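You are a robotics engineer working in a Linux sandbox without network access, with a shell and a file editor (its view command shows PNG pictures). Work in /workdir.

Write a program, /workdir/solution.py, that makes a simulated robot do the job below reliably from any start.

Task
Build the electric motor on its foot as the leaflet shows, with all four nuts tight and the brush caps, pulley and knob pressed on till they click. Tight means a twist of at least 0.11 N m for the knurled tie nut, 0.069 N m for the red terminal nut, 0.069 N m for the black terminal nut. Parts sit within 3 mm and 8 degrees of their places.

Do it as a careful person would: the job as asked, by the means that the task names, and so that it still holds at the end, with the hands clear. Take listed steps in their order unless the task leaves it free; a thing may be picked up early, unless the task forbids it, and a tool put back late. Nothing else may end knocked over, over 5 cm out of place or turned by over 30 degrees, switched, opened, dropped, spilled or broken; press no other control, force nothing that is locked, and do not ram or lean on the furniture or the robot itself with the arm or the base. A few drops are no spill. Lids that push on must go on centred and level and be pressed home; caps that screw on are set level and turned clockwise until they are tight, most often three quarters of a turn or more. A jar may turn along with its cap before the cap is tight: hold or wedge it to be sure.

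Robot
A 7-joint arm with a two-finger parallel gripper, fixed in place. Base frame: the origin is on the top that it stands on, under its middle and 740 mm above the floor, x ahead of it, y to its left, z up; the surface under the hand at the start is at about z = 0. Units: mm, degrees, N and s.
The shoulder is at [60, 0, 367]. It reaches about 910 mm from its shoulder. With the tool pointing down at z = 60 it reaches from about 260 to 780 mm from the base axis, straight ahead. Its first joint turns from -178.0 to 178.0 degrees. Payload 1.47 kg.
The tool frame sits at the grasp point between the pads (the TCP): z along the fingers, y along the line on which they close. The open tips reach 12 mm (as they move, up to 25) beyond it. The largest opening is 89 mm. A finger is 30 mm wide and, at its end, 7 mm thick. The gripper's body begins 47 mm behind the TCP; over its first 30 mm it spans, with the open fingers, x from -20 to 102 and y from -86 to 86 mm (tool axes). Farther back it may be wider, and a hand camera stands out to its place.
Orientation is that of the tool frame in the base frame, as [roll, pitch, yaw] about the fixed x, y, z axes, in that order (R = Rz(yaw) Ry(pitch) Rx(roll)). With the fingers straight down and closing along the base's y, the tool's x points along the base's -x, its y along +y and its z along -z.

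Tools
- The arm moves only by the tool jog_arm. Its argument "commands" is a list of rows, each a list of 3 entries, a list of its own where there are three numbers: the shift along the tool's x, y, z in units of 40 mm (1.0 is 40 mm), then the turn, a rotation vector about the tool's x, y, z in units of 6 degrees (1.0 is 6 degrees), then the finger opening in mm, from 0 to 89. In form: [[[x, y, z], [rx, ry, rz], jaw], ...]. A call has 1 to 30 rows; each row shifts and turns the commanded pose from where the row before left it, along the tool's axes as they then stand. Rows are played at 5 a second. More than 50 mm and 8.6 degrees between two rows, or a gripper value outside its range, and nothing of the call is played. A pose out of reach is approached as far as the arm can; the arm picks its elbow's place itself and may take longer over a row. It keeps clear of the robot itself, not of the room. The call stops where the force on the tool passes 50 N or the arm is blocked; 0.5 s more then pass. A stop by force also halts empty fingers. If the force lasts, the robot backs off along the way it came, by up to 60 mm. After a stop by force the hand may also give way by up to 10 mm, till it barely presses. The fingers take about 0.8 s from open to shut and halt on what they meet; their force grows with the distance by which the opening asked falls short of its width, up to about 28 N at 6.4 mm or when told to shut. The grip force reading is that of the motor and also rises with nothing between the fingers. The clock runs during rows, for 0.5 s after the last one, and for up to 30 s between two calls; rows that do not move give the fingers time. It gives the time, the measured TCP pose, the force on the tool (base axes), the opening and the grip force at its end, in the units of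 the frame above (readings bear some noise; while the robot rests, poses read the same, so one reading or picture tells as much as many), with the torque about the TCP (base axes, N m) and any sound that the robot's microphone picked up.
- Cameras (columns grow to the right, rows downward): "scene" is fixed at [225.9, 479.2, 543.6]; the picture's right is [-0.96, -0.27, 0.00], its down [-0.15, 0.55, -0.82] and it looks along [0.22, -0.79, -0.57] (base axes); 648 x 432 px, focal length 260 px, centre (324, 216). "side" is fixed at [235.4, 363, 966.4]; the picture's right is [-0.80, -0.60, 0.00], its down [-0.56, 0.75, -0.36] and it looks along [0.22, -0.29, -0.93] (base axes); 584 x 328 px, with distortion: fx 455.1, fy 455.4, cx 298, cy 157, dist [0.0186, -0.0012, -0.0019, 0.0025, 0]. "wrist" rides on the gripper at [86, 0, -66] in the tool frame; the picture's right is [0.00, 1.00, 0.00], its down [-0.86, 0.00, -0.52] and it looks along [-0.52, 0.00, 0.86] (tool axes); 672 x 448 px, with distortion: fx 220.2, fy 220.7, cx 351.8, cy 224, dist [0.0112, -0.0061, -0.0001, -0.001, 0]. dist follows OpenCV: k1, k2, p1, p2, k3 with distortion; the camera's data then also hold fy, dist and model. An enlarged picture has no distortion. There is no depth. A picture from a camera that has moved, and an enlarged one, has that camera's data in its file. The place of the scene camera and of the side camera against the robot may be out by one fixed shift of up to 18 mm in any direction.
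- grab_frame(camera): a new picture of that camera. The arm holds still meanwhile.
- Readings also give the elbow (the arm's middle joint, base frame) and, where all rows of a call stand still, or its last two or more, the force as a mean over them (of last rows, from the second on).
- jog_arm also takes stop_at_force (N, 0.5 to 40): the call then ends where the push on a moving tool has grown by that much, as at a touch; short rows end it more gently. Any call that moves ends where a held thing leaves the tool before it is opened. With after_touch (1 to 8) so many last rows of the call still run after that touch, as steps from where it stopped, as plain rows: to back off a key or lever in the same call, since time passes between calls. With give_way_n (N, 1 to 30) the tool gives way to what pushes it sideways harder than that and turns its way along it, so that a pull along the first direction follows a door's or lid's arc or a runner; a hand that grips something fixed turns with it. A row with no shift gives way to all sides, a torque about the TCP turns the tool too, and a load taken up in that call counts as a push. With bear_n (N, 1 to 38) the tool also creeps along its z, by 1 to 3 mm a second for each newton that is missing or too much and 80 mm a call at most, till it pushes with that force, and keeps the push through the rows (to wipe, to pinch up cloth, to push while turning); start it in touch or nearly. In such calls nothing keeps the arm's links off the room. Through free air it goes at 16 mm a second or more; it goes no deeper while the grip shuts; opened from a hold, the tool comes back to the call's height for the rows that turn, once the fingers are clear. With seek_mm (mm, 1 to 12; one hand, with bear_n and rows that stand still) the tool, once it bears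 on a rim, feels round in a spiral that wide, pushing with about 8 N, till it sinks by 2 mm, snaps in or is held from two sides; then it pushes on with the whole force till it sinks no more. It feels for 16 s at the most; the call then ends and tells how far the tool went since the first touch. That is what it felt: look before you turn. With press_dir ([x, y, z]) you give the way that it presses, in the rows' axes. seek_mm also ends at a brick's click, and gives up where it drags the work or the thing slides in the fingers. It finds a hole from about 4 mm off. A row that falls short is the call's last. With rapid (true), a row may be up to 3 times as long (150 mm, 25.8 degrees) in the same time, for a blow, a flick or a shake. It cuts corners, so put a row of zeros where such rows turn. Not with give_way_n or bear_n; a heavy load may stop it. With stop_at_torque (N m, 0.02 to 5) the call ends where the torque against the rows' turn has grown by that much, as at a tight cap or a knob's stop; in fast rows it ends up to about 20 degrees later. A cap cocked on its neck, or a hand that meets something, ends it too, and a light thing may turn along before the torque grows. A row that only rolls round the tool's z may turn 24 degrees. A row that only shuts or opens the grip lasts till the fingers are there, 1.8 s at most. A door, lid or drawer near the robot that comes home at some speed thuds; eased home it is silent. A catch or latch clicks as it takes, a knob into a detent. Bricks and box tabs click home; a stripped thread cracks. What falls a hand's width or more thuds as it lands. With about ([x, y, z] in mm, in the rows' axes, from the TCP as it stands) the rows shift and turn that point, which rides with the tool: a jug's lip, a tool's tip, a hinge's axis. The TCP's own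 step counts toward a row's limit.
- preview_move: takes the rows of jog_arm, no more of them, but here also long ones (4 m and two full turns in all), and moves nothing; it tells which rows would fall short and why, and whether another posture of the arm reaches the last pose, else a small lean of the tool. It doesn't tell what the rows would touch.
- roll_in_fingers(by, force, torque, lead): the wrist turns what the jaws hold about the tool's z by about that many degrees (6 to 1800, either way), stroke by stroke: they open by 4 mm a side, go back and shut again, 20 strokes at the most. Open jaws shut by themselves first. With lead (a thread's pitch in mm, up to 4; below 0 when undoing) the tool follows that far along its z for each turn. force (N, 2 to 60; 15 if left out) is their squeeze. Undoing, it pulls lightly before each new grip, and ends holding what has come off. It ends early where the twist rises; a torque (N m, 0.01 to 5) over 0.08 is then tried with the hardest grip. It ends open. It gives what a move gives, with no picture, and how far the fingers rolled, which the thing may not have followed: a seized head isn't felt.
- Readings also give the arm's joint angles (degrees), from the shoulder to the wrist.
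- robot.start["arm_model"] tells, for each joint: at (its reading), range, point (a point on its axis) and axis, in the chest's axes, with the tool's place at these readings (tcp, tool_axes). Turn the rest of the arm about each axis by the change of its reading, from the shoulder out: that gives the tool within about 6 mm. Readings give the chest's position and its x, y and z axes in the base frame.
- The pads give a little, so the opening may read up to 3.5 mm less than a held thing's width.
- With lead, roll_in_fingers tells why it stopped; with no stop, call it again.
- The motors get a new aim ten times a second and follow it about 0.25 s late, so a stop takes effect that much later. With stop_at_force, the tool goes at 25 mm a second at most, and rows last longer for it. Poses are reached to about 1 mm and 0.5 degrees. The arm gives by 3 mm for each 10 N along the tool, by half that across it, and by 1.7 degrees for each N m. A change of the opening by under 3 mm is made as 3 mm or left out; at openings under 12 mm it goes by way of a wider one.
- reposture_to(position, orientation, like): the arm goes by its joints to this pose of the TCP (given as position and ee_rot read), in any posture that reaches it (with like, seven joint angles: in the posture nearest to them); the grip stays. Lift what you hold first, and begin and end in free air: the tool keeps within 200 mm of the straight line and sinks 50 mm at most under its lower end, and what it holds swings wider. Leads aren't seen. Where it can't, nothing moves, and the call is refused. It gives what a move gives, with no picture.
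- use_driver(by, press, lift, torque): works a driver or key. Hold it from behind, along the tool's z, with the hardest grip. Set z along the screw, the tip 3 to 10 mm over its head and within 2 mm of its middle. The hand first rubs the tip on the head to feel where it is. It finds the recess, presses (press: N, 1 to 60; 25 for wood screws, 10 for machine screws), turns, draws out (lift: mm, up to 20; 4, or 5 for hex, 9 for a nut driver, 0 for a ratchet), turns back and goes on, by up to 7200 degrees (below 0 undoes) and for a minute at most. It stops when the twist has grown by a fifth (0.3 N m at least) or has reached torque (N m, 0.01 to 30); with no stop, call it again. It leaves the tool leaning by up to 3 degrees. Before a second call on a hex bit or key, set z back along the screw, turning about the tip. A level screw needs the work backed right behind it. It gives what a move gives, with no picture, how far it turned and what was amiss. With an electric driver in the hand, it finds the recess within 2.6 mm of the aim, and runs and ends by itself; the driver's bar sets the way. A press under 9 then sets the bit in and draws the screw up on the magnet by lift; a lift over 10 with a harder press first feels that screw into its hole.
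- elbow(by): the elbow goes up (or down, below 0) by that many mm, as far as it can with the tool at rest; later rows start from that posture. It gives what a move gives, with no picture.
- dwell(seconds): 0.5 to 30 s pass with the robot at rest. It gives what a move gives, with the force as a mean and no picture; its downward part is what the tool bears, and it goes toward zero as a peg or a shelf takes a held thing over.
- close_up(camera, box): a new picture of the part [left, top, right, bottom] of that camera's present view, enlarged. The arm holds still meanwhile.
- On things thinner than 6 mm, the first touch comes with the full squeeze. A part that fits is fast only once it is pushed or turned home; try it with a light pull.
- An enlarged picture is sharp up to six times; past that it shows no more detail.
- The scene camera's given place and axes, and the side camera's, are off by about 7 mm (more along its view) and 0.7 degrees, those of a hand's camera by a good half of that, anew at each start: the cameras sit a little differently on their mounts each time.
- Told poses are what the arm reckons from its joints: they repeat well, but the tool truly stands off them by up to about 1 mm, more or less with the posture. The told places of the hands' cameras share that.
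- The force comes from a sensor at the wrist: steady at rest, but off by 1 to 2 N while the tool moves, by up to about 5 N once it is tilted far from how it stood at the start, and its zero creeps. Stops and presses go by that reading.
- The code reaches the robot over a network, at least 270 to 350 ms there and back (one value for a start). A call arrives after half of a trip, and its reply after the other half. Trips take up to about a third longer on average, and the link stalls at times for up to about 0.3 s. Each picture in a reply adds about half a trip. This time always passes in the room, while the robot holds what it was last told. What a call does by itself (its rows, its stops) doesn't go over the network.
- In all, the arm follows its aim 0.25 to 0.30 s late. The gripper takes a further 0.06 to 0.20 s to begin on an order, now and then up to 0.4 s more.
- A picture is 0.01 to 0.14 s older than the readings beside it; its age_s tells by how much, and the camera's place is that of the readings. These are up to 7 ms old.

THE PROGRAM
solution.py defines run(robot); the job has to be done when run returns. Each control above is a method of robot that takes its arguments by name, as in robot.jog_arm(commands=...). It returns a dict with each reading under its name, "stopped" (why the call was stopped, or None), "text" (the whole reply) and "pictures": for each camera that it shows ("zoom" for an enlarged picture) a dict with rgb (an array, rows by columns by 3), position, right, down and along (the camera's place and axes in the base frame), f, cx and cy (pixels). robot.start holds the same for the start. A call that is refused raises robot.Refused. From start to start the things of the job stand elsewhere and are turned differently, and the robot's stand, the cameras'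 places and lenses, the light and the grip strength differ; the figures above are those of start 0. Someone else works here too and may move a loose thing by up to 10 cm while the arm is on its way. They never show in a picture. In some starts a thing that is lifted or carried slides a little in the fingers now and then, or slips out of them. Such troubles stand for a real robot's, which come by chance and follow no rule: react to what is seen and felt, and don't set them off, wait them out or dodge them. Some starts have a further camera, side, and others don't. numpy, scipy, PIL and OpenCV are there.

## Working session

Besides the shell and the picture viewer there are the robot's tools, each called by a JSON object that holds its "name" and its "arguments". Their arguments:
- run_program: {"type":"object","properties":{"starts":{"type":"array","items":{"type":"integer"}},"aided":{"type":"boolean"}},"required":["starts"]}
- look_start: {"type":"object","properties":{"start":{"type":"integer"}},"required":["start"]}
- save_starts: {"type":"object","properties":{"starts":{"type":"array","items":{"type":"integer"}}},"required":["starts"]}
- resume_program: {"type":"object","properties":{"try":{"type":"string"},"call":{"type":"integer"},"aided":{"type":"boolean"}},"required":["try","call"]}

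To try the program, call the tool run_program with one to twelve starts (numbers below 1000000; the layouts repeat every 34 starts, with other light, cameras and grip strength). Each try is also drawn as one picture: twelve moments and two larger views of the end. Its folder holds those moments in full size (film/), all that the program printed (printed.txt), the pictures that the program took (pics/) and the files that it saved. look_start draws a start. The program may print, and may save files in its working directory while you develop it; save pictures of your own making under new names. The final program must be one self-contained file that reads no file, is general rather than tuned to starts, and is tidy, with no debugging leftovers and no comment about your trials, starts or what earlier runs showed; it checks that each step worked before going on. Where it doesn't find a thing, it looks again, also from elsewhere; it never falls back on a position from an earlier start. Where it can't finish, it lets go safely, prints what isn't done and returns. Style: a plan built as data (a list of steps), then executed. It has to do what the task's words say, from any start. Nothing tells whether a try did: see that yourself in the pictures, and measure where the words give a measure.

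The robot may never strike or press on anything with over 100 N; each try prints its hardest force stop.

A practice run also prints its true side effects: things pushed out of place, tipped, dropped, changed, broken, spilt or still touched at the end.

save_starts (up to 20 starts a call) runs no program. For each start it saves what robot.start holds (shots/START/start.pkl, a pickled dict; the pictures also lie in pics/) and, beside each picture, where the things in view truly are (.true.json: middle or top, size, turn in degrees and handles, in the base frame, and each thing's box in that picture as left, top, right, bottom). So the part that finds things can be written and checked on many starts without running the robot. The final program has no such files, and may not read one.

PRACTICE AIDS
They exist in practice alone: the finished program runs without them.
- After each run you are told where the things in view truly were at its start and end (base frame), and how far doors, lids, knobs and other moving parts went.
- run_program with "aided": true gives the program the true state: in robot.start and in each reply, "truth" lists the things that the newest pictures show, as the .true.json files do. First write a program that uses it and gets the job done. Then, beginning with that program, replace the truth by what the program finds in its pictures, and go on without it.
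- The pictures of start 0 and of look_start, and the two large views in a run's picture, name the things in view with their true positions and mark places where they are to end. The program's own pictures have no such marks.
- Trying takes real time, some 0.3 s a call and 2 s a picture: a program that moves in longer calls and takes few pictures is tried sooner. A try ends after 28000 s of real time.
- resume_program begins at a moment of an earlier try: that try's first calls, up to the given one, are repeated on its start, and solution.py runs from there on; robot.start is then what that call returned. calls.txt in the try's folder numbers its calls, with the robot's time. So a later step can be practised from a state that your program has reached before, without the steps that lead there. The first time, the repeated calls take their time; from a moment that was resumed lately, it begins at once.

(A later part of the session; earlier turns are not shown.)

View /workdir/start0/pics/000_wrist.png

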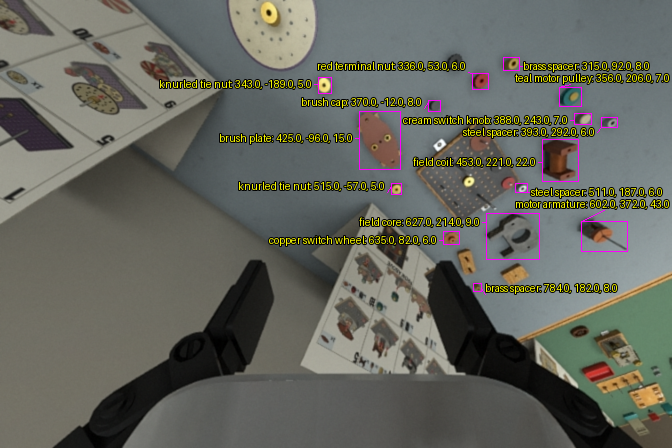

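{"name": "run_program", "arguments": {"starts": [1083,1058,1032,1022,1035,1044,1071,1004]}}

```text
start 1083: the program ran to its end; ended at 2291 s after 913 calls; force stops 0; side effects: none; picture: runs/060_start1083/film.png
truly, at the start (base frame, mm): steel spacer middle [642.0, -219.0, 6.0], turned -20.0 degrees; brass spacer middle [337.0, -154.0, 8.0], turned -16.0 degrees; steel spacer middle [611.0, -28.0, 6.0], turned -36.0 degrees; brass spacer middle [300.0, -192.0, 8.0], turned 144.0 degrees; field core middle [477.0, -67.0, 9.0], turned -48.0 degrees; field coil middle [633.0, -156.0, 22.0], turned 6.0 degrees; motor armature middle [758.0, -439.0, 43.0], turned -108.0 degrees; brush plate middle [217.0, -261.0, 15.0], turned 179.0 degrees; copper switch wheel middle [345.0, -308.0, 6.0], turned -83.0 degrees; knurled tie nut middle [179.0, -378.0, 5.0], turned 148.0 degrees; knurled tie nut middle [435.0, -354.0, 5.0], turned -135.0 degrees; brush cap middle [243.0, -205.0, 8.0], turned -95.0 degrees; brush cap middle [132.0, -163.0, 8.0], turned 83.0 degrees; teal motor pulley middle [549.0, -212.0, 7.0], turned 86.0 degrees; cream switch knob middle [711.0, -78.0, 7.0], turned 131.0 degrees; red terminal nut middle [243.0, -103.0, 6.0], turned -46.0 degrees
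truly, at the end (base frame, mm): steel spacer middle [492.0, -247.0, 20.0], turned -30.0 degrees; brass spacer middle [492.0, -247.0, 52.0], turned 4.0 degrees; steel spacer middle [408.0, -247.0, 20.0], turned -76.0 degrees; brass spacer middle [408.0, -247.0, 52.0], turned 144.0 degrees; field core middle [450.0, -260.0, 35.0], turned 180.0 degrees; field coil middle [450.0, -288.0, 36.0], turned 1.0 degrees; motor armature middle [450.0, -247.0, 59.0], turned -99.0 degrees; brush plate middle [450.0, -247.0, 65.0], turned 180.0 degrees; copper switch wheel middle [402.0, -195.0, 23.0], turned -113.0 degrees; knurled tie nut middle [408.0, -247.0, 68.0], turned -172.0 degrees; knurled tie nut middle [492.0, -247.0, 68.0], turned -124.0 degrees; brush cap middle [450.0, -260.0, 74.0], turned -125.0 degrees; brush cap middle [450.0, -234.0, 74.0], turned 62.0 degrees; teal motor pulley middle [450.0, -247.0, 99.0], turned 36.0 degrees; cream switch knob middle [402.0, -195.0, 36.0], turned 112.0 degrees; red terminal nut middle [508.0, -195.0, 25.0], turned 7.0 degrees
The motor is built.

start 1058: the program ran to its end; ended at 2400 s after 950 calls; force stops 0; side effects: none; picture: runs/060_start1058/film.png
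truly, at the start (base frame, mm): steel spacer middle [161.0, 406.0, 6.0], turned 140.0 degrees; brass spacer middle [323.0, 353.0, 8.0], turned 164.0 degrees; steel spacer middle [370.0, 207.0, 6.0], turned 121.0 degrees; brass spacer middle [237.0, 238.0, 8.0], turned 82.0 degrees; field core middle [8.0, 373.0, 9.0], turned 57.0 degrees; field coil middle [257.0, 87.0, 22.0], turned -93.0 degrees; motor armature middle [214.0, 186.0, 43.0], turned 28.0 degrees; brush plate middle [619.0, 273.0, 15.0], turned 24.0 degrees; carbon brush middle [237.0, 353.0, 16.0], turned -37.0 degrees; carbon brush middle [267.0, 330.0, 16.0], turned -37.0 degrees; copper switch wheel middle [607.0, 119.0, 6.0], turned -115.0 degrees; knurled tie nut middle [374.0, 394.0, 5.0], turned 25.0 degrees; knurled tie nut middle [588.0, 195.0, 5.0], turned -73.0 degrees; brush cap middle [398.0, 55.0, 8.0], turned 124.0 degrees; brush cap middle [690.0, 146.0, 8.0], turned -14.0 degrees; teal motor pulley middle [722.0, 381.0, 7.0], turned 179.0 degrees
truly, at the end (base frame, mm): steel spacer middle [492.0, 297.0, 20.0], turned 130.0 degrees; brass spacer middle [408.0, 297.0, 52.0], turned -135.0 degrees; steel spacer middle [408.0, 297.0, 20.0], turned 91.0 degrees; brass spacer middle [492.0, 297.0, 52.0], turned 62.0 degrees; field core middle [450.0, 310.0, 35.0], turned 0.0 degrees; field coil middle [450.0, 338.0, 36.0], turned 0.0 degrees; motor armature middle [450.0, 297.0, 59.0], turned 18.0 degrees; brush plate middle [450.0, 297.0, 65.0], turned 0.0 degrees; copper switch wheel middle [498.0, 245.0, 23.0], turned -154.0 degrees; knurled tie nut middle [408.0, 297.0, 68.0], turned -84.0 degrees; knurled tie nut middle [492.0, 297.0, 68.0], turned -109.0 degrees; brush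 cap middle [451.0, 310.0, 75.0], turned -166.0 degrees; brush cap middle [451.0, 283.0, 75.0], turned 55.0 degrees; teal motor pulley middle [450.0, 297.0, 99.0], turned -171.0 degrees; cream switch knob middle [498.0, 245.0, 36.0], turned 111.0 degrees; red terminal nut middle [392.0, 245.0, 25.0], turned -180.0 degrees
The brass spacer: the fingers did not close on it.
The motor is built.

start 1032: the program ran to its end; ended at 2342 s after 909 calls; force stops 0; side effects: none; picture: runs/060_start1032/film.png
truly, at the start (base frame, mm): steel spacer middle [502.0, -39.0, 6.0], turned 86.0 degrees; brass spacer middle [529.0, 9.0, 8.0], turned 81.0 degrees; steel spacer middle [262.0, 38.0, 6.0], turned 107.0 degrees; brass spacer middle [584.0, -28.0, 8.0], turned 1.0 degrees; field core middle [376.0, -37.0, 9.0], turned 136.0 degrees; field coil middle [235.0, -235.0, 22.0], turned 155.0 degrees; motor armature middle [343.0, 171.0, 43.0], turned -44.0 degrees; brush plate middle [625.0, -186.0, 15.0], turned -81.0 degrees; copper switch wheel middle [325.0, -155.0, 6.0], turned 1.0 degrees; knurled tie nut middle [333.0, -339.0, 5.0], turned -24.0 degrees; knurled tie nut middle [745.0, -268.0, 5.0], turned -6.0 degrees; brush cap middle [534.0, -67.0, 8.0], turned 18.0 degrees; brush cap middle [644.0, -92.0, 8.0], turned -164.0 degrees; teal motor pulley middle [499.0, -265.0, 7.0], turned -119.0 degrees; cream switch knob middle [206.0, -66.0, 7.0], turned -62.0 degrees; red terminal nut middle [448.0, -374.0, 6.0], turned -79.0 degrees
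truly, at the end (base frame, mm): steel spacer middle [464.0, -114.0, 20.0], turned -14.0 degrees; brass spacer middle [522.0, -173.0, 52.0], turned 52.0 degrees; steel spacer middle [523.0, -173.0, 20.0], turned 67.0 degrees; brass spacer middle [463.0, -114.0, 52.0], turned -9.0 degrees; field core middle [502.0, -135.0, 35.0], turned -45.0 degrees; field coil middle [522.0, -114.0, 36.0], turned -45.0 degrees; motor armature middle [493.0, -144.0, 59.0], turned -94.0 degrees; brush plate middle [493.0, -144.0, 65.0], turned -45.0 degrees; copper switch wheel middle [490.0, -214.0, 23.0], turned -39.0 degrees; knurled tie nut middle [463.0, -114.0, 68.0], turned -6.0 degrees; knurled tie nut middle [523.0, -173.0, 68.0], turned -28.0 degrees; brush cap middle [502.0, -135.0, 75.0], turned 8.0 degrees; brush cap middle [484.0, -153.0, 74.0], turned -114.0 degrees; teal motor pulley middle [493.0, -144.0, 99.0], turned -61.0 degrees; cream switch knob middle [490.0, -214.0, 36.0], turned -61.0 degrees; red terminal nut middle [415.0, -139.0, 25.0], turned 5.0 degrees
The motor is built.

start 1022: the program ran to its end; ended at 2363 s after 906 calls; force stops 0; side effects: none; picture: runs/060_start1022/film.png
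truly, at the start (base frame, mm): steel spacer middle [447.0, -184.0, 6.0], turned 116.0 degrees; brass spacer middle [481.0, -41.0, 8.0], turned 37.0 degrees; steel spacer middle [405.0, 184.0, 6.0], turned -145.0 degrees; brass spacer middle [611.0, -248.0, 8.0], turned -89.0 degrees; field core middle [584.0, 10.0, 9.0], turned 42.0 degrees; field coil middle [390.0, -144.0, 22.0], turned 152.0 degrees; motor armature middle [378.0, 21.0, 43.0], turned -22.0 degrees; brush plate middle [746.0, -277.0, 15.0], turned -31.0 degrees; carbon brush middle [495.0, 117.0, 16.0], turned -47.0 degrees; carbon brush middle [521.0, 89.0, 16.0], turned -47.0 degrees; copper switch wheel middle [633.0, -94.0, 6.0], turned -168.0 degrees; knurled tie nut middle [706.0, -355.0, 5.0], turned 130.0 degrees; knurled tie nut middle [431.0, -397.0, 5.0], turned 66.0 degrees; brush cap middle [705.0, -195.0, 8.0], turned 116.0 degrees; brush cap middle [800.0, -171.0, 8.0], turned 125.0 degrees; teal motor pulley middle [599.0, -423.0, 7.0], turned 77.0 degrees
truly, at the end (base frame, mm): steel spacer middle [534.0, -114.0, 20.0], turned 126.0 degrees; brass spacer middle [593.0, -174.0, 52.0], turned 37.0 degrees; steel spacer middle [593.0, -173.0, 20.0], turned 174.0 degrees; brass spacer middle [534.0, -114.0, 52.0], turned -79.0 degrees; field core middle [573.0, -135.0, 35.0], turned -45.0 degrees; field coil middle [593.0, -115.0, 36.0], turned 135.0 degrees; motor armature middle [563.0, -144.0, 59.0], turned -43.0 degrees; brush plate middle [563.0, -144.0, 65.0], turned 135.0 degrees; copper switch wheel middle [561.0, -215.0, 23.0], turned 71.0 degrees; knurled tie nut middle [534.0, -114.0, 68.0], turned 155.0 degrees; knurled tie nut middle [593.0, -173.0, 68.0], turned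 76.0 degrees; brush cap middle [572.0, -135.0, 75.0], turned 166.0 degrees; brush cap middle [554.0, -153.0, 74.0], turned -173.0 degrees; teal motor pulley middle [563.0, -144.0, 99.0], turned 97.0 degrees; cream switch knob middle [561.0, -214.0, 36.0], turned -66.0 degrees; red terminal nut middle [486.0, -139.0, 25.0], turned -126.0 degrees
The motor is built.

start 1035: the program ran to its end; ended at 2357 s after 949 calls; force stops 0; side effects: none; picture: runs/060_start1035/film.png
truly, at the start (base frame, mm): steel spacer middle [519.0, 154.0, 6.0], turned -50.0 degrees; brass spacer middle [390.0, 115.0, 8.0], turned 84.0 degrees; steel spacer middle [88.0, 285.0, 6.0], turned -104.0 degrees; brass spacer middle [373.0, 150.0, 8.0], turned 149.0 degrees; field core middle [310.0, 316.0, 9.0], turned -76.0 degrees; field coil middle [227.0, 186.0, 22.0], turned 102.0 degrees; motor armature middle [333.0, 207.0, 43.0], turned -122.0 degrees; brush plate middle [658.0, 382.0, 15.0], turned -9.0 degrees; carbon brush middle [320.0, 418.0, 16.0], turned -4.0 degrees; carbon brush middle [358.0, 416.0, 16.0], turned -4.0 degrees; copper switch wheel middle [475.0, 411.0, 6.0], turned -38.0 degrees; knurled tie nut middle [409.0, 200.0, 5.0], turned -168.0 degrees; knurled tie nut middle [462.0, 193.0, 5.0], turned -117.0 degrees; brush cap middle [499.0, 98.0, 8.0], turned -31.0 degrees; brush cap middle [664.0, 306.0, 8.0], turned -160.0 degrees; teal motor pulley middle [415.0, 404.0, 7.0], turned -151.0 degrees
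truly, at the end (base frame, mm): steel spacer middle [458.0, 297.0, 20.0], turned -30.0 degrees; brass spacer middle [542.0, 296.0, 52.0], turned 94.0 degrees; brass spacer middle [458.0, 297.0, 52.0], turned 89.0 degrees; field core middle [500.0, 309.0, 35.0], turned 0.0 degrees; field coil middle [500.0, 338.0, 36.0], turned -180.0 degrees; motor armature middle [500.0, 297.0, 59.0], turned -132.0 degrees; brush plate middle [500.0, 296.0, 65.0], turned 0.0 degrees; copper switch wheel middle [548.0, 245.0, 23.0], turned -108.0 degrees; knurled tie nut middle [542.0, 297.0, 68.0], turned 161.0 degrees; knurled tie nut middle [458.0, 297.0, 68.0], turned 173.0 degrees; brush cap middle [500.0, 283.0, 74.0], turned 40.0 degrees; brush cap middle [500.0, 309.0, 74.0], turned -70.0 degrees; teal motor pulley middle [500.0, 297.0, 99.0], turned -141.0 degrees; cream switch knob middle [548.0, 245.0, 36.0], turned -173.0 degrees; red terminal nut middle [442.0, 245.0, 25.0], turned -19.0 degrees; black terminal nut middle [486.0, 245.0, 25.0], turned 133.0 degrees
The tie nut: it is not where it was.
The motor is built.

start 1044: the program ran to its end; ended at 2328 s after 939 calls; force stops 0; side effects: none; picture: runs/060_start1044/film.png
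truly, at the start (base frame, mm): steel spacer middle [229.0, 88.0, 6.0], turned 26.0 degrees; brass spacer middle [215.0, 468.0, 8.0], turned 0.0 degrees; steel spacer middle [318.0, 406.0, 6.0], turned 167.0 degrees; brass spacer middle [411.0, 468.0, 8.0], turned -73.0 degrees; field core middle [233.0, 335.0, 9.0], turned -1.0 degrees; field coil middle [259.0, 197.0, 22.0], turned -118.0 degrees; motor armature middle [378.0, 196.0, 43.0], turned 14.0 degrees; brush plate middle [678.0, 257.0, 15.0], turned 13.0 degrees; carbon brush middle [238.0, 414.0, 16.0], turned 5.0 degrees; carbon brush middle [276.0, 418.0, 16.0], turned 5.0 degrees; copper switch wheel middle [574.0, 119.0, 6.0], turned -22.0 degrees; knurled tie nut middle [434.0, 213.0, 5.0], turned -120.0 degrees; knurled tie nut middle [630.0, 415.0, 5.0], turned -156.0 degrees; brush cap middle [478.0, 462.0, 8.0], turned -97.0 degrees; brush cap middle [469.0, 409.0, 8.0], turned 95.0 degrees; teal motor pulley middle [337.0, 257.0, 7.0], turned -12.0 degrees
truly, at the end (base frame, mm): steel spacer middle [492.0, 297.0, 20.0], turned 25.0 degrees; brass spacer middle [492.0, 296.0, 52.0], turned -79.0 degrees; steel spacer middle [408.0, 297.0, 20.0], turned -152.0 degrees; brass spacer middle [408.0, 296.0, 52.0], turned 17.0 degrees; field core middle [450.0, 309.0, 35.0], turned 0.0 degrees; field coil middle [450.0, 338.0, 36.0], turned 1.0 degrees; motor armature middle [450.0, 297.0, 59.0], turned 24.0 degrees; brush plate middle [450.0, 297.0, 65.0], turned 0.0 degrees; copper switch wheel middle [498.0, 245.0, 23.0], turned -62.0 degrees; knurled tie nut middle [408.0, 297.0, 68.0], turned -16.0 degrees; knurled tie nut middle [492.0, 297.0, 68.0], turned 175.0 degrees; brush cap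 middle [450.0, 284.0, 75.0], turned -78.0 degrees; brush cap middle [450.0, 310.0, 74.0], turned 135.0 degrees; teal motor pulley middle [450.0, 297.0, 99.0], turned 38.0 degrees; cream switch knob middle [498.0, 245.0, 36.0], turned 91.0 degrees; red terminal nut middle [392.0, 245.0, 25.0], turned 27.0 degrees
The motor is built.

start 1071: the program ran to its end; ended at 3032 s after 1294 calls; force stops 0; side effects: none; picture: runs/060_start1071/film.png
truly, at the start (base frame, mm): steel spacer middle [539.0, 413.0, 6.0], turned -66.0 degrees; brass spacer middle [642.0, 115.0, 8.0], turned 91.0 degrees; steel spacer middle [490.0, 31.0, 6.0], turned -16.0 degrees; brass spacer middle [666.0, 387.0, 8.0], turned -157.0 degrees; field core middle [631.0, 244.0, 9.0], turned -158.0 degrees; field coil middle [521.0, 279.0, 22.0], turned 132.0 degrees; motor armature middle [796.0, 285.0, 43.0], turned 142.0 degrees; brush plate middle [321.0, 43.0, 15.0], turned -109.0 degrees; copper switch wheel middle [195.0, 32.0, 6.0], turned 66.0 degrees; knurled tie nut middle [393.0, -92.0, 5.0], turned -83.0 degrees; knurled tie nut middle [548.0, 23.0, 5.0], turned -180.0 degrees; brush cap middle [383.0, 355.0, 8.0], turned 109.0 degrees; brush cap middle [467.0, -28.0, 8.0], turned 40.0 degrees; teal motor pulley middle [380.0, -172.0, 7.0], turned 31.0 degrees; cream switch knob middle [468.0, 243.0, 7.0], turned -167.0 degrees; red terminal nut middle [226.0, -25.0, 6.0], turned -173.0 degrees
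truly, at the end (base frame, mm): steel spacer middle [463.0, 114.0, 20.0], turned -95.0 degrees; brass spacer middle [523.0, 173.0, 52.0], turned -67.0 degrees; steel spacer middle [523.0, 173.0, 20.0], turned 83.0 degrees; brass spacer middle [463.0, 114.0, 52.0], turned -176.0 degrees; field core middle [502.0, 134.0, 35.0], turned -135.0 degrees; field coil middle [522.0, 115.0, 36.0], turned 45.0 degrees; motor armature middle [493.0, 144.0, 59.0], turned 133.0 degrees; brush plate middle [493.0, 144.0, 65.0], turned -135.0 degrees; copper switch wheel middle [422.0, 146.0, 23.0], turned 48.0 degrees; knurled tie nut middle [463.0, 114.0, 68.0], turned -74.0 degrees; knurled tie nut middle [523.0, 173.0, 68.0], turned -176.0 degrees; brush cap middle [484.0, 153.0, 75.0], turned 19.0 degrees; brush cap middle [502.0, 135.0, 74.0], turned 11.0 degrees; teal motor pulley middle [493.0, 144.0, 99.0], turned 71.0 degrees; cream switch knob middle [422.0, 146.0, 36.0], turned -98.0 degrees; red terminal nut middle [497.0, 221.0, 25.0], turned -39.0 degrees
The brass spacer: the arm stopped in row 4: the held thing left the tool.
The brass spacer: the fingers met something.
The brass spacer: the fingers met something.
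The brass spacer: the fingers met something.
The motor is built.

start 1004: the program ran to its end; ended at 2338 s after 933 calls; force stops 0; side effects: none; picture: runs/060_start1004/film.png
truly, at the start (base frame, mm): steel spacer middle [426.0, 388.0, 6.0], turned -178.0 degrees; brass spacer middle [296.0, 436.0, 8.0], turned 43.0 degrees; steel spacer middle [269.0, 169.0, 6.0], turned 62.0 degrees; brass spacer middle [528.0, 137.0, 8.0], turned 38.0 degrees; field core middle [285.0, 283.0, 9.0], turned 85.0 degrees; field coil middle [372.0, 349.0, 22.0], turned 83.0 degrees; motor armature middle [184.0, 267.0, 43.0], turned 22.0 degrees; brush plate middle [652.0, 391.0, 15.0], turned 16.0 degrees; carbon brush middle [292.0, 380.0, 16.0], turned 2.0 degrees; copper switch wheel middle [645.0, 232.0, 6.0], turned 170.0 degrees; knurled tie nut middle [593.0, 68.0, 5.0], turned 95.0 degrees; knurled tie nut middle [484.0, 135.0, 5.0], turned -103.0 degrees; brush cap middle [774.0, 243.0, 8.0], turned -120.0 degrees; brush cap middle [531.0, 92.0, 8.0], turned -117.0 degrees; teal motor pulley middle [701.0, 189.0, 7.0], turned 20.0 degrees; cream switch knob middle [136.0, 480.0, 7.0], turned 83.0 degrees
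truly, at the end (base frame, mm): steel spacer middle [459.0, 297.0, 20.0], turned 142.0 degrees; brass spacer middle [542.0, 296.0, 52.0], turned -17.0 degrees; steel spacer middle [542.0, 297.0, 20.0], turned 52.0 degrees; brass spacer middle [458.0, 297.0, 52.0], turned -12.0 degrees; field core middle [500.0, 310.0, 35.0], turned 0.0 degrees; field coil middle [500.0, 338.0, 36.0], turned 180.0 degrees; motor armature middle [500.0, 297.0, 59.0], turned -18.0 degrees; brush plate middle [500.0, 296.0, 65.0], turned 0.0 degrees; copper switch wheel middle [548.0, 245.0, 23.0], turned 119.0 degrees; knurled tie nut middle [542.0, 297.0, 68.0], turned 96.0 degrees; knurled tie nut middle [458.0, 297.0, 68.0], turned -103.0 degrees; brush cap middle [500.0, 283.0, 74.0], turned -52.0 degrees; brush cap middle [500.0, 309.0, 75.0], turned -47.0 degrees; teal motor pulley middle [500.0, 297.0, 99.0], turned 30.0 degrees; cream switch knob middle [548.0, 245.0, 36.0], turned 23.0 degrees; red terminal nut middle [442.0, 245.0, 25.0], turned -42.0 degrees
The motor is built.
```

```bash
cd /workdir && awk '/STEP 3 /,/STEP 5 /' runs/060_start1071/trace.txt | cut -c1-230
```

```text
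#160 t296 STEP 3 brass spacer sounds 
#160 t296   grip brass spacer at [-85. 125.   0.] tilt 0 lean 0 world 0 twist 4 margin 12 touch 13.0
#164 t303   fit pick o013 sup 0.71 n 140 d [-0.34  0.16  0.  ] [0. 0. 0.]
#169 t312   fit pick o014 sup 0.68 n 109 d [-0.09  0.79  0.  ] [0. 0. 0.]
#171 t316    play {} part [-84.97 124.07  95.9 ] F [ 0.4 -0.7 -0.2] gap 4.4 stopped in row 4: the held t 
#171 t316 TROUBLE the arm stopped in row 4: the held thing left the tool in hindrance go travel [-85. 124. 124.] 4.4 stopped in row 4: the held thing left the tool; the commanded pose is now the measured one
#189 t341 stock missing [] low [('brass spacer', [-33.0, 69.0, 7.0], 90)]
#201 t364   EXAMINE brass spacer True o017 views 3 clarity 0.68 at [-33.08  66.89   6.82] lean 90.0 was [-32.99  69.01   6.82] 90.0 paint 0.39
#201 t364   grip none brass spacer [-33.  67.   7.]
#201 t364   grip brass spacer at [-48. 104.   7.] tilt 90 lean 62 world 28 twist -146 margin 12 touch 5.75 PARK [ -60. -160.    7.] tilt 0 fall 7.28
#206 t380    play {'stop_at_force': 4} part [-25.24  79.68  38.3 ] F [-0.3 -0.3  0.3] gap 0.0 stopped in row 8: the force  
#207 t386    play {'bear_n': 4} part [-40.15 117.23  24.3 ] F [-1.5  0.4  2.9] gap 0.0 None 
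#224 t412 stock missing [] low [('brass spacer', [-21.0, 72.0, 7.0], 90)]
#236 t436   EXAMINE brass spacer True o020 views 3 clarity 0.69 at [-21.22  71.35   6.82] lean 90.0 was [-20.94  71.78   6.82] 90.0 paint 0.56
#236 t436   grip none brass spacer [-21.  71.   7.]
#236 t436   grip brass spacer at [-53.  96.   7.] tilt 90 lean 62 world 28 twist 31 margin 6 touch 5.75 PARK [ -60. -160.    7.] tilt 0 fall 7.28
#241 t453    play {'stop_at_force': 4} part [-29.62  71.77  38.1 ] F [ 0.1 -0.2  0.6] gap 0.0 stopped in row 9: the force  
#242 t459    play {'bear_n': 4} part [-61.3   95.24  29.  ] F [ 0.  -0.2  0. ] gap 0.0 None 
#259 t483 stock missing [] low [('brass spacer', [-47.0, 80.0, 7.0], 90)]
#271 t508   EXAMINE brass spacer True o023 views 3 clarity 0.62 at [-46.79  79.83   6.82] lean 90.0 was [-46.71  80.16   6.82] 90.0 paint 0.8
#271 t508   grip none brass spacer [-47.  80.   7.]
#271 t508   grip brass spacer at [-67.  82.   7.] tilt 90 lean 90 world 0 twist 31 margin 0 touch 16.25 PARK [ -68. -160.    7.] tilt 90 fall 0.0
#276 t526    play {'stop_at_force': 4} part [-39.24  80.25  38.1 ] F [-0.1  0.   0.5] gap 0.0 stopped in row 8: the force  
#277 t530    play {'bear_n': 4} part [-58.68  83.58  37.9 ] F [-0.5 -0.9  3.6] gap 0.0 None 
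#294 t557 stock missing [] low [('brass spacer', [-52.0, 80.0, 7.0], 90)]
#306 t581   EXAMINE brass spacer True o026 views 3 clarity 0.65 at [-52.4   80.23   6.82] lean 90.0 was [-51.99  80.35   6.82] 90.0 paint 0.83
#306 t581   grip none brass spacer [-52.  80.   7.]
#306 t581   grip brass spacer at [-33.  83.   7.] tilt 90 lean 90 world 0 twist 35 margin 1.5 touch 9.0 PARK [ -68. -160.    7.] tilt 90 fall 0.0
#311 t598    play {'stop_at_force': 4} part [-43.83  80.32  38.2 ] F [ 0.2 -0.1  0.4] gap 0.0 stopped in row 8: the force  
#312 t602    play {'bear_n': 4} part [-25.45  82.87  38.4 ] F [0.5 1.  3.7] gap 0.0 None 
#329 t628 stock missing [] low [('brass spacer', [-33.0, 83.0, 7.0], 90)]
#341 t652   EXAMINE brass spacer True o029 views 3 clarity 0.68 at [-37.76  82.73   6.82] lean 90.0 was [-32.57  82.84   6.82] 90.0 paint 0.85
#341 t652   grip brass spacer at [-38.  83.   7.] tilt 90 lean 90 world 0 twist 33 margin 0 touch 16.25 PARK [ -68. -160.    7.] tilt 90 fall 0.0
#345 t663   fit pick o030 sup 0.8 n 151 d [-0.2   0.26  0.  ] [ 0.   -0.    0.18]
#348 t670    play {'stop_at_force': 3} part [-30.4   82.73  31.4 ] F [ 0.6 -0.3 -0.2] gap 28.0 stopped in row 6: the force  
#348 t670 TROUBLE the fingers met something in close_on pick set_part [-30.  83.  31.] 28.0 stopped in row 6: the force on the tool changed by as much as was asked; the commanded pose now lies on the row's line, as far along as th
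#366 t699 stock missing [] low [('brass spacer', [-38.0, 82.0, 7.0], 90)]
#378 t722   EXAMINE brass spacer True o033 views 3 clarity 0.67 at [-37.78  82.23   6.82] lean 90.0 was [-37.8   82.4    6.82] 90.0 paint 0.8
#378 t722   grip brass spacer at [-38.  82.   7.] tilt 90 lean 90 world 0 twist -145 margin 0 touch 7.25 PARK [ -52. -160.    7.] tilt 90 fall 0.0
#382 t730   fit pick o034 sup 0.75 n 147 d [ 0.13 -0.39  0.  ] [-0.    0.   -1.43]
#385 t737    play {'stop_at_force': 3} part [-13.92  82.65  31.  ] F [ 0.6 -0.2  0.7] gap 27.6 stopped in row 7: the force  
#385 t737 TROUBLE the fingers met something in close_on pick set_part [-14.  83.  31.] 27.6 stopped in row 7: the force on the tool changed by as much as was asked; the commanded pose now lies on the row's line, as far along as th
#403 t765 stock missing [] low [('brass spacer', [-38.0, 83.0, 7.0], 90)]
#415 t788   EXAMINE brass spacer True o037 views 3 clarity 0.66 at [-37.75  82.6    6.82] lean 90.0 was [-37.6   82.59   6.82] 90.0 paint 0.81
#415 t788   grip brass spacer at [-38.  83.   7.] tilt 90 lean 90 world 0 twist 35 margin 1.5 touch 5.25 PARK [ -68. -160.    7.] tilt 90 fall 0.0
#419 t800   fit pick o038 sup 0.8 n 153 d [0.16 0.33 0.  ] [-0.    0.   -0.47]
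#422 t806    play {'stop_at_force': 3} part [-12.58  82.86  31.1 ] F [0.5 0.1 0.5] gap 27.2 stopped in row 5: the force  
#422 t806 TROUBLE the fingers met something in close_on pick set_part [-13.  83.  31.] 27.2 stopped in row 5: the force on the tool changed by as much as was asked; the commanded pose now lies on the row's line, as far along as th
#440 t832 stock missing [] low [('brass spacer', [-38.0, 82.0, 7.0], 90)]
#452 t855   EXAMINE brass spacer True o041 views 3 clarity 0.67 at [-37.73  82.54   6.82] lean 90.0 was [-38.1   82.49   6.82] 90.0 paint 0.73
#452 t855   grip brass spacer at [-38.  83.   7.] tilt 90 lean 110 world 20 twist 33 margin 0 touch 5.25 PARK [ -68. -160.    7.] tilt 90 fall 0.0
#456 t865   fit pick o042 sup 0.74 n 147 d [0.6  0.62 0.  ] [-0.    0.   -0.28]
#459 t873    play {'stop_at_force': 3} part [-31.25  82.02  31.8 ] F [ 0.6 -0.2  0. ] gap 27.2 None 
#464 t880   fit pick o043 sup 0.81 n 116 d [-1.33 -0.13  0.  ] [-0.    0.   -0.44]
#469 t889   gauge carry brass spacer o044 rise 0.0 clarity 0.68 
#471 t894    play {'stop_at_force': 3} part [ -66.78 -160.32    6.62] F [ 0.3 -0.3  0.3] gap 13.6 stopped in row 8: the force  
#486 t917   EXAMINE brass spacer True o047 views 3 clarity 0.69 at [ -67.11 -160.25    6.82] lean 90.0 was [ -67.95 -160.01    6.82] 90.0 paint 0.68
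#486 t917   grip brass spacer at [ -67. -160.    7.] tilt 90 lean 30 world 60 twist 5 margin 12 touch 5.0 PARK [ -60. -160.    2.] tilt 0 fall 2.22
#490 t927   fit pick o048 sup 0.64 n 157 d [-0.09  0.03  0.  ] [-0.    0.   -0.01]
#493 t935    play {'stop_at_force': 3} part [ -39.05 -159.67   25.5 ] F [ 0.1 -0.1  1.8] gap 28.0 None 
#498 t941   fit pick o049 sup 0.97 n 113 d [-0.63  0.16  0.  ] [-0.   -0.   -0.03]
#503 t952   gauge carry brass spacer o050 rise -1.0 clarity 0.74 
#505 t958    play {'stop_at_force': 3} part [ -60.26 -159.39    1.77] F [ 0.2 -0.2  0.2] gap 13.6 stopped in row 10: the force 
#520 t982   EXAMINE brass spacer True o053 views 3 clarity 0.79 at [ -60.32 -159.44    0.  ] lean 0.0 was [ -60. -160.    0.] 0.0 paint 0.72
#520 t982   grip brass spacer at [ -60. -159.    0.] tilt 0 lean 0 world 0 twist -5 margin 12 touch 13.0
#524 t989   fit pick o054 sup 0.68 n 140 d [-0.06  0.04  0.  ] [0. 0. 0.]
#528 t997   fit pick o055 sup 0.67 n 107 d [-0.53  0.5   0.  ] [0. 0. 0.]
#533 t1003   gauge carry brass spacer o056 rise 0.0 clarity 0.83 
#539 t1020    play {'stop_at_force': 4} part [-41.86   0.27  43.8 ] F [-0.1  0.  -0.1] gap 14.0 stopped in row 8: the force  
#542 t1023   gauge check brass spacer o057 rise 0.0 clarity 0.8 
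#542 t1023 STEP 4 brass spacer sounds 
#542 t1023   grip brass spacer at [-294.  -50.    0.] tilt 0 lean 10 world 10 twist 2 margin 12 touch 11.75
#546 t1031   fit pick o058 sup 0.83 n 134 d [-0.43  0.32  0.  ] [0. 0. 0.]
#550 t1038   fit pick o059 sup 0.79 n 108 d [-0.25  0.3   0.  ] [0. 0. 0.]
#555 t1046   gauge carry brass spacer o060 rise 0.0 clarity 0.78 
#560 t1060    play {'stop_at_force': 4} part [42.31 -0.25 43.79] F [ 0.4  0.6 -0.1] gap 13.6 stopped in row 6: the force  
#563 t1063   gauge check brass spacer o061 rise 1.0 clarity 0.73 
#563 t1063 STEP 5 field coil sounds 
```

```bash
cd /workdir && for d in runs/0{26,28,29,3?,41,42,43,44,5?,60}_start*; do [ -f $d/calls.txt ] || continue; [ -f $d/trace.txt ] || continue; grep -HE "left the tool|slipped out" $d/trace.txt | grep TROUBLE | sed -E 's/runs\///; s/\/trace.txt//; s/TROUBLE the arm stopped in//; s/the held thing left the tool//; s/stopped in row.*//' | cut -c1-150; done | head -60; echo; grep -l "left the tool" runs/0{41,50}_*/calls.txt 2>/dev/null
```

```text
026_start45:#176 t307 TROUBLE the arm was held up on its way in go travel insert [-281.  -23.   46.] 5.6 
026_start45:#275 t480 TROUBLE the arm was held up on its way in swing travel insert [-22.   1. 172.] 0.0 ; the commanded pose is now the measured one
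026_start46:#489 t1141 TROUBLE the arm was held up on its way in go travel insert [-134.  140.  167.] 0.0 
028_start34:#472 t1162 TROUBLE the arm was held up on its way in go travel carry [-200.  106.  147.] 0.0 
028_start48:#521 t1303 TROUBLE the arm was held up on its way in swing travel carry [  76. -123.  147.] 6.0 ; the commanded pose is now the measured o
028_start50:#148 t273 TROUBLE the arm was held up on its way in go travel carry [  -5. -233.  113.] 43.9 
029_start45:#324 t570 TROUBLE it does not come up with the hand in pick _tip run [  37. -116.   38.] 6.0 
029_start49:#366 t713 TROUBLE the arm was held up on its way in swing travel carry [-131.  234.  216.] 6.0 ; the commanded pose is now the measured on
029_start51:#251 t436 TROUBLE the arm was held up on its way in swing travel carry [ 277. -134.   93.] 6.0 ; the commanded pose is now the measured on
030_start51:#152 t252 TROUBLE the arm was held up on its way in go travel carry [  14. -255.  180.] 11.2 
031_start69:#121 t214 TROUBLE the arm was held up on its way in swing travel carry [-276.  100.  145.] 6.1 ; the commanded pose is now the measured on
031_start69:#401 t903 TROUBLE the arm was held up on its way in swing travel carry [ 91. -38. 125.] 10.7 ; the commanded pose is now the measured one
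031_start70:#126 t221 TROUBLE the arm was held up on its way in go travel carry [-344.  119.  121.] 6.0 
031_start72:#208 t388 TROUBLE the arm was held up on its way in go travel carry [-186. -211.  145.] 51.1 
031_start72:#307 t569 TROUBLE the arm was held up on its way in go travel carry [-76.  96.  45.] 11.2 
031_start73:#364 t843 TROUBLE the arm was held up on its way in swing travel carry [ 42.  -0. 122.] 11.5 ; the commanded pose is now the measured one
032_start78:#212 t395 TROUBLE the arm was held up on its way in go travel carry [-238. -239.  145.] 48.8 
032_start78:#497 t1188 TROUBLE the arm was held up on its way in swing travel carry [-11.  24. 168.] 0.0 ; the commanded pose is now the measured one
032_start80:#207 t391 TROUBLE the arm was held up on its way in swing travel carry [ -66. -195.  153.] 50.8 ; the commanded pose is now the measured o
032_start81:#106 t180 TROUBLE it slipped out of the fingers in mind_hold thread insert [-42.   1.  68.] 5.2 
032_start81:#462 t1158 TROUBLE the arm was held up on its way in go travel carry [-184.  117.  164.] 0.0 
033_start87:#106 t173 TROUBLE the arm was held up on its way in go swing travel [   2. -200.   71.] 5.1 
033_start87:#153 t259 TROUBLE it slipped out of the fingers in mind_hold thread insert [-42.  -0.  54.] 5.1 
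033_start87:#800 t1836 TROUBLE the arm was held up on its way in go travel carry [283. -24. 155.] 10.9 
033_start88:#126 t226 TROUBLE the arm was held up on its way in swing travel carry [-156.  147.  160.] 6.1 ; the commanded pose is now the measured on
033_start88:#306 t559 TROUBLE the arm was held up on its way in swing travel carry [-154.   26.  122.] 44.1 ; the commanded pose is now the measured o
034_start91:#838 t2116 TROUBLE the arm was held up on its way in swing travel carry [119. -86. 108.] 4.5 ; the commanded pose is now the measured one
034_start95:#223 t426 TROUBLE the arm was held up on its way in go travel carry [-277.  -91.  170.] 0.0 
034_start97:#287 t522 TROUBLE the arm was held up on its way in go travel carry [232.  13. 135.] 39.6 
034_start97:#330 t596 TROUBLE the arm was held up on its way in go travel carry [233.  30.  51.] 39.6 
034_start97:#380 t687 TROUBLE it slipped out of the fingers in mind_hold thread insert [  0.   0. 121.] 39.6 
034_start97:#416 t763 TROUBLE it slipped out of the fingers in mind_hold thread insert [-0.  2. 86.] 42.0 
034_start97:#649 t1457 TROUBLE the arm was held up on its way in swing travel carry [-122.   52.  177.] 0.0 ; the commanded pose is now the measured o
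039_start156:#241 t444 TROUBLE the arm was held up on its way in swing travel carry [-212.  154.  126.] 48.8 ; the commanded pose is now the measured 
039_start156:#377 t712 TROUBLE the arm was held up on its way in swing travel carry [-230.  168.  127.] 50.8 ; the commanded pose is now the measured 
039_start156:#806 t1783 TROUBLE the arm was held up on its way in swing travel carry [-10. -11. 167.] 0.0 ; the commanded pose is now the measured one
039_start98:#903 t2256 TROUBLE the arm was held up on its way in swing travel carry [ -9. -40. 147.] 8.2 ; the commanded pose is now the measured one
039_start99:#555 t1312 TROUBLE the arm was held up on its way in swing travel carry [ 44. -61. 176.] 6.0 ; the commanded pose is now the measured one
059_start1099:#794 t1943  row 4:  in hindrance go travel [120. -93. 113.] 11.5 
060_start1071:#171 t316  row 4:  in hindrance go travel [-85. 124. 124.] 4.4 
```

```bash
cd /workdir && cat src/40_arm.py | sed -n 1,220p
```

```text
# ---------------------------------------------------------------- the arm

WIDEST = 89.0
TWIST_LIMIT = 160.0


class Trouble(Exception):
    """A step did not work out as planned."""


def tip_reach(gap):
    """How far the finger tips reach beyond the TCP at this opening."""
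    return np.sqrt(55.0 ** 2 - (gap / 2 - 9) ** 2) - 30.0


def hand_boxes(gap, narrowest=None):
    """The hand as boxes [low corner, high corner] in the tool frame, over a range of openings."""
    narrowest = gap if narrowest is None else narrowest
    inner, outer = narrowest / 2, gap / 2
    tip, short = max(tip_reach(gap), tip_reach(narrowest)), min(tip_reach(gap), tip_reach(narrowest))
    finger = [(16, 0, 7, 11, 0), (16, 0, 15, 43, 10.5), (15, 2, 20, 53, 42), (15, 2, 36, 76, 51), (8, 30, 55, 100, 60)]
    boxes = []
    for x, near, far, back, front in finger:
        boxes.append([(-x, inner + near, short - back), (x, outer + far, tip - front)])
        boxes.append([(-x, -outer - far, short - back), (x, -inner - near, tip - front)])
    return np.array(boxes + [[(-28, -53, -90), (28, 53, -47)], [(-39, -53, -160), (39, 53, -90)],
                             [(-63, -19, -130), (-30, 19, -88)], [(74, -18, -110), (116, 18, -70)],
                             [(30, -8, -140), (90, 8, -92)], [(-46, -46, -300), (46, 46, -160)]], float)


def hand_solids(gap):
    return [Solid(slab(*(high - low)[:2]), low[2], high[2], (low + high)[:2] / 2) for low, high in hand_boxes(gap)[:11]]


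@lru_cache(maxsize=None)
def hand_points(gap, narrowest):
    """Points on those faces of the hand that can meet something under it."""
    points = []
    for low, high in hand_boxes(gap, narrowest):
        step = 2.0 if high[2] > -20 else 3.8 if high[2] > -130 else 9.0
        x, y, z = [spread(a, b, step) for a, b in zip(low, high)]
        points += [lattice(x, y, z[-1:]).reshape(-1, 3), lattice(x[[0, -1]], y, z[::2]).reshape(-1, 3)]
    return np.vstack(points)


def swing_of(tool):
    """The rotation vector, level, that leans a tool pointing straight down into this one."""
    axis = np.cross(-UP, tool.R[:, 2])
    return unit(axis) * np.degrees(np.arctan2(np.linalg.norm(axis), -tool.R[2, 2]))


def heading_of(tool):
    return bearing((turn(-swing_of(tool)) @ tool.R)[:, 0])


def postures_between(first, last):
    return first + spread(0, 1, 2.5 / max(np.abs(last - first)[:-1].max(), 25))[:, None] * (last - first)


class Linkage:
    """What the arm's joints can do."""

    def __init__(self, start):
        model, chest = start['arm_model'], Pose(start['chest position'], np.transpose(start['chest axes']))
        self.at, self.limits = np.array(model['at']), np.array(model['range'])
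        self.points, self.axes = chest(model['point']), np.array(model['axis']) @ chest.R.T
        self.tool = chest * Pose(model['tcp'], np.transpose(model['tool_axes']))
        self.shoulder, elbow, wrist = self.points[[1, 3, 5]]
        self.longest = np.linalg.norm(elbow - self.shoulder) + np.linalg.norm(wrist - elbow)
        self.hand_length = (self.tool.p - wrist) @ self.axes[6]
        self.wrist_offset = np.linalg.norm(np.cross(self.tool.p - wrist, self.axes[6]))

    def place(self, joints):
        """The tool's pose and the joints' points and axes in this posture."""
        carry, points, axes = Pose(), [], []
        for point, axis, change in zip(self.points, self.axes, joints - self.at):
            points.append(carry(point))
            axes.append(carry.R @ axis)
            swung = turn(axis * change)
            carry = carry * Pose(point - swung @ point, swung)
        return carry * self.tool, np.array(points), np.array(axes)

    def posture(self, tool, near=None):
        """The joint angles for a pose, near those given or with elbow and wrist rolled least; else None."""
        plain = vec(self.bearing_of(self.wrist_of(tool)), 20, 0, 110, 0, 50, -self.twist_of(tool))
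        first = plain if near is None else near
        joints, stiffness = first, np.array([0, 0, 60.0, 0, 30.0, 0, 0])
        for _ in range(40):
            now, points, axes = self.place(joints)
            miss = vec(tool.p - now.p, 200 * np.radians(turn_of(tool.R @ now.R.T)))
            slopes = np.hstack([np.cross(axes, now.p - points), 200 * axes])
            step = np.degrees(np.linalg.solve(slopes @ slopes.T + np.diag(stiffness + 40),
                                              slopes @ miss - stiffness * np.radians(joints - first)))
            joints = joints + step / max(1, np.abs(step).max() / 25)
            if np.abs(step).max() < 0.3:
                break
        within = (joints > self.limits[:, 0] + 4).all() and (joints < self.limits[:, 1] - 4).all()
        return joints if np.linalg.norm(miss) < 4 and (within or near is not None) else None

    def forearm(self, joints):
        """Points around the forearm's sides and underside."""
        elbow, wrist = self.place(joints)[1][[3, 5]]
        line = wrist + np.linspace(0, 1, 12)[:, None] * (elbow - wrist)
        return (line[:, None] + np.vstack([with_z(ring(50, 8), -20), [0, 0, -55]])).reshape(-1, 3)

    def bearing_of(self, point):
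        return bearing(point - self.shoulder)

    def twist_of(self, tool):
        """The camera's side against the way out from the shoulder; the last joint can't pass 180 degrees."""
        return wrap(heading_of(tool) - self.bearing_of(tool.p))

    def wrist_of(self, tool):
        out, along = spin(self.bearing_of(tool.p))[:, 0], tool.R[:, 2]
        return tool.p - self.hand_length * along - self.wrist_offset * unit(out - (out @ along) * along)

    def slack(self, tool):
        """By how much the arm could still stretch at this pose, and fold without the elbow swinging far back."""
        span = self.wrist_of(tool) - self.shoulder
        nearest = 125 + 0.6 * np.clip(span[2] + 50, 0, 260)
        return self.longest - 6 - np.linalg.norm(span), span @ spin(self.bearing_of(tool.p))[:, 0] - nearest

    def within_reach(self, tool):
        """The nearest pose, in or out from the shoulder, that the arm reaches with ease."""
        out = spin(self.bearing_of(tool.p))[:, 0]
        for _ in range(150):
            stretch, fold = self.slack(tool)
            if stretch > 4 and fold > 0:
                break
            tool = tool.shifted(out * (3 if fold <= 0 else -3))
        return tool


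class Arm:
    """Moves the hand through poses of the base frame and keeps the latest readings."""

    def __init__(self, robot):
        self.robot, self.linkage, self.sounds = robot, Linkage(robot.start), []
        self.read(robot.start)
        self.aim, self.jaw = self.tool, min(self.gap, WIDEST)

    def read(self, reply):
        self.tool = Pose(reply['position'], Rotation.from_euler('xyz', reply['ee_rot'], degrees=True).as_matrix())
        self.gap, self.joints, self.stopped = reply['finger_gap'], np.array(reply['joint angles']), reply['stopped']
        self.force = np.array(reply.get('mean force', reply['contact_force']), float)
        self.sounds += [line for line in reply['text'].splitlines() if line.startswith('heard')]

    def rows(self, path, step):
        """Rows of jog_arm through a path of poses, finger openings (numbers) and pauses (None)."""
        rows, here = [], self.aim
        for item in path:
            if not isinstance(item, Pose):
                self.jaw = self.jaw if item is None else float(np.clip(item, 0, WIDEST))
                rows.append([[0, 0, 0], [0, 0, 0], self.jaw])
                continue
            start, (shift, angle) = here, here.apart(item)
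            count = int(max(1, np.ceil(shift / step), np.ceil(angle / 8.3)))
            for i in range(count):
                there = start.towards(item, (i + 1) / count)
                change = here.inverse() * there
                rows.append([(change.p / 40).tolist(), (turn_of(change.R) / 6).tolist(), self.jaw])
                here = there
        return rows, here

    def play(self, *path, step=40.0, bound=False, **options):
        """Goes along the path. Returns whether the arm got to its end unstopped.

        In free air the measured pose corrects the reckoning of the commanded one; not so where the hand is bound.
        """
        rows, goal = self.rows(path, step)
        for i in range(0, len(rows), 30):
            self.read(self.robot.jog_arm(commands=rows[i:i + 30], **options))
            if self.stopped:
                break
        shift, angle = goal.apart(self.tool)
        arrived = not self.stopped and shift < 6 and angle < 3
        self.aim = goal.towards(self.tool, 0 if options or bound else 0.25) if arrived else self.tool
        return arrived

    def go(self, *path, **manner):
        """Goes along a path on which nothing is to be met."""
        if not self.play(*path, **manner):
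            raise self.hindrance()

    def hindrance(self):
        """The trouble that tells why the last move did not get to its end."""
        return Trouble(f"the arm {(self.stopped or 'fell short').split(';')[0]}")

    def bear(self, force, rows, *path, **options):
        """Presses straight down with this force, however the hand leans: for so many rows, then along the path."""
        self.play(*[None] * rows, *path, bear_n=force, press_dir=(-self.tool.R[2]).tolist(), **options)
        self.aim = self.tool

    def back_off(self, height):
        """Goes straight up out of a touch."""
        self.play(self.aim.raised(height), None, step=6)
        self.aim = self.tool

    def settle(self, goal, within=0.45):
        """Brings the measured pose close to the goal; the joints stick a little, so each try starts from above."""
        for _ in range(3):
            miss = goal.p - self.tool.p
            if np.linalg.norm(miss[:2]) < within and abs(miss[2]) < 0.8 and goal.apart(self.tool)[1] < 0.45:
                break
            aim = Pose(self.aim.p + 0.7 * miss, turn(0.7 * turn_of(goal.R @ self.tool.R.T)) @ self.aim.R)
            self.play(aim.raised(3), aim, None)

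    def swing(self, goal):
        """Goes by the joints to the goal, through air that is known to be free, and takes the upright posture."""
        like = self.linkage.posture(goal)
        if like is None:
            raise Trouble('a pose is out of reach')
        angles = Rotation.from_matrix(goal.R).as_euler('xyz', degrees=True).tolist()
        try:
            self.read(self.robot.reposture_to(position=goal.p.tolist(), orientation=angles, like=like.tolist()))
            self.aim = self.tool
        except self.robot.Refused:
            self.go(*[self.linkage.place(joints)[0] for joints in postures_between(self.joints, like)[1:-1]], goal)
        if self.stopped:
            raise self.hindrance()
```

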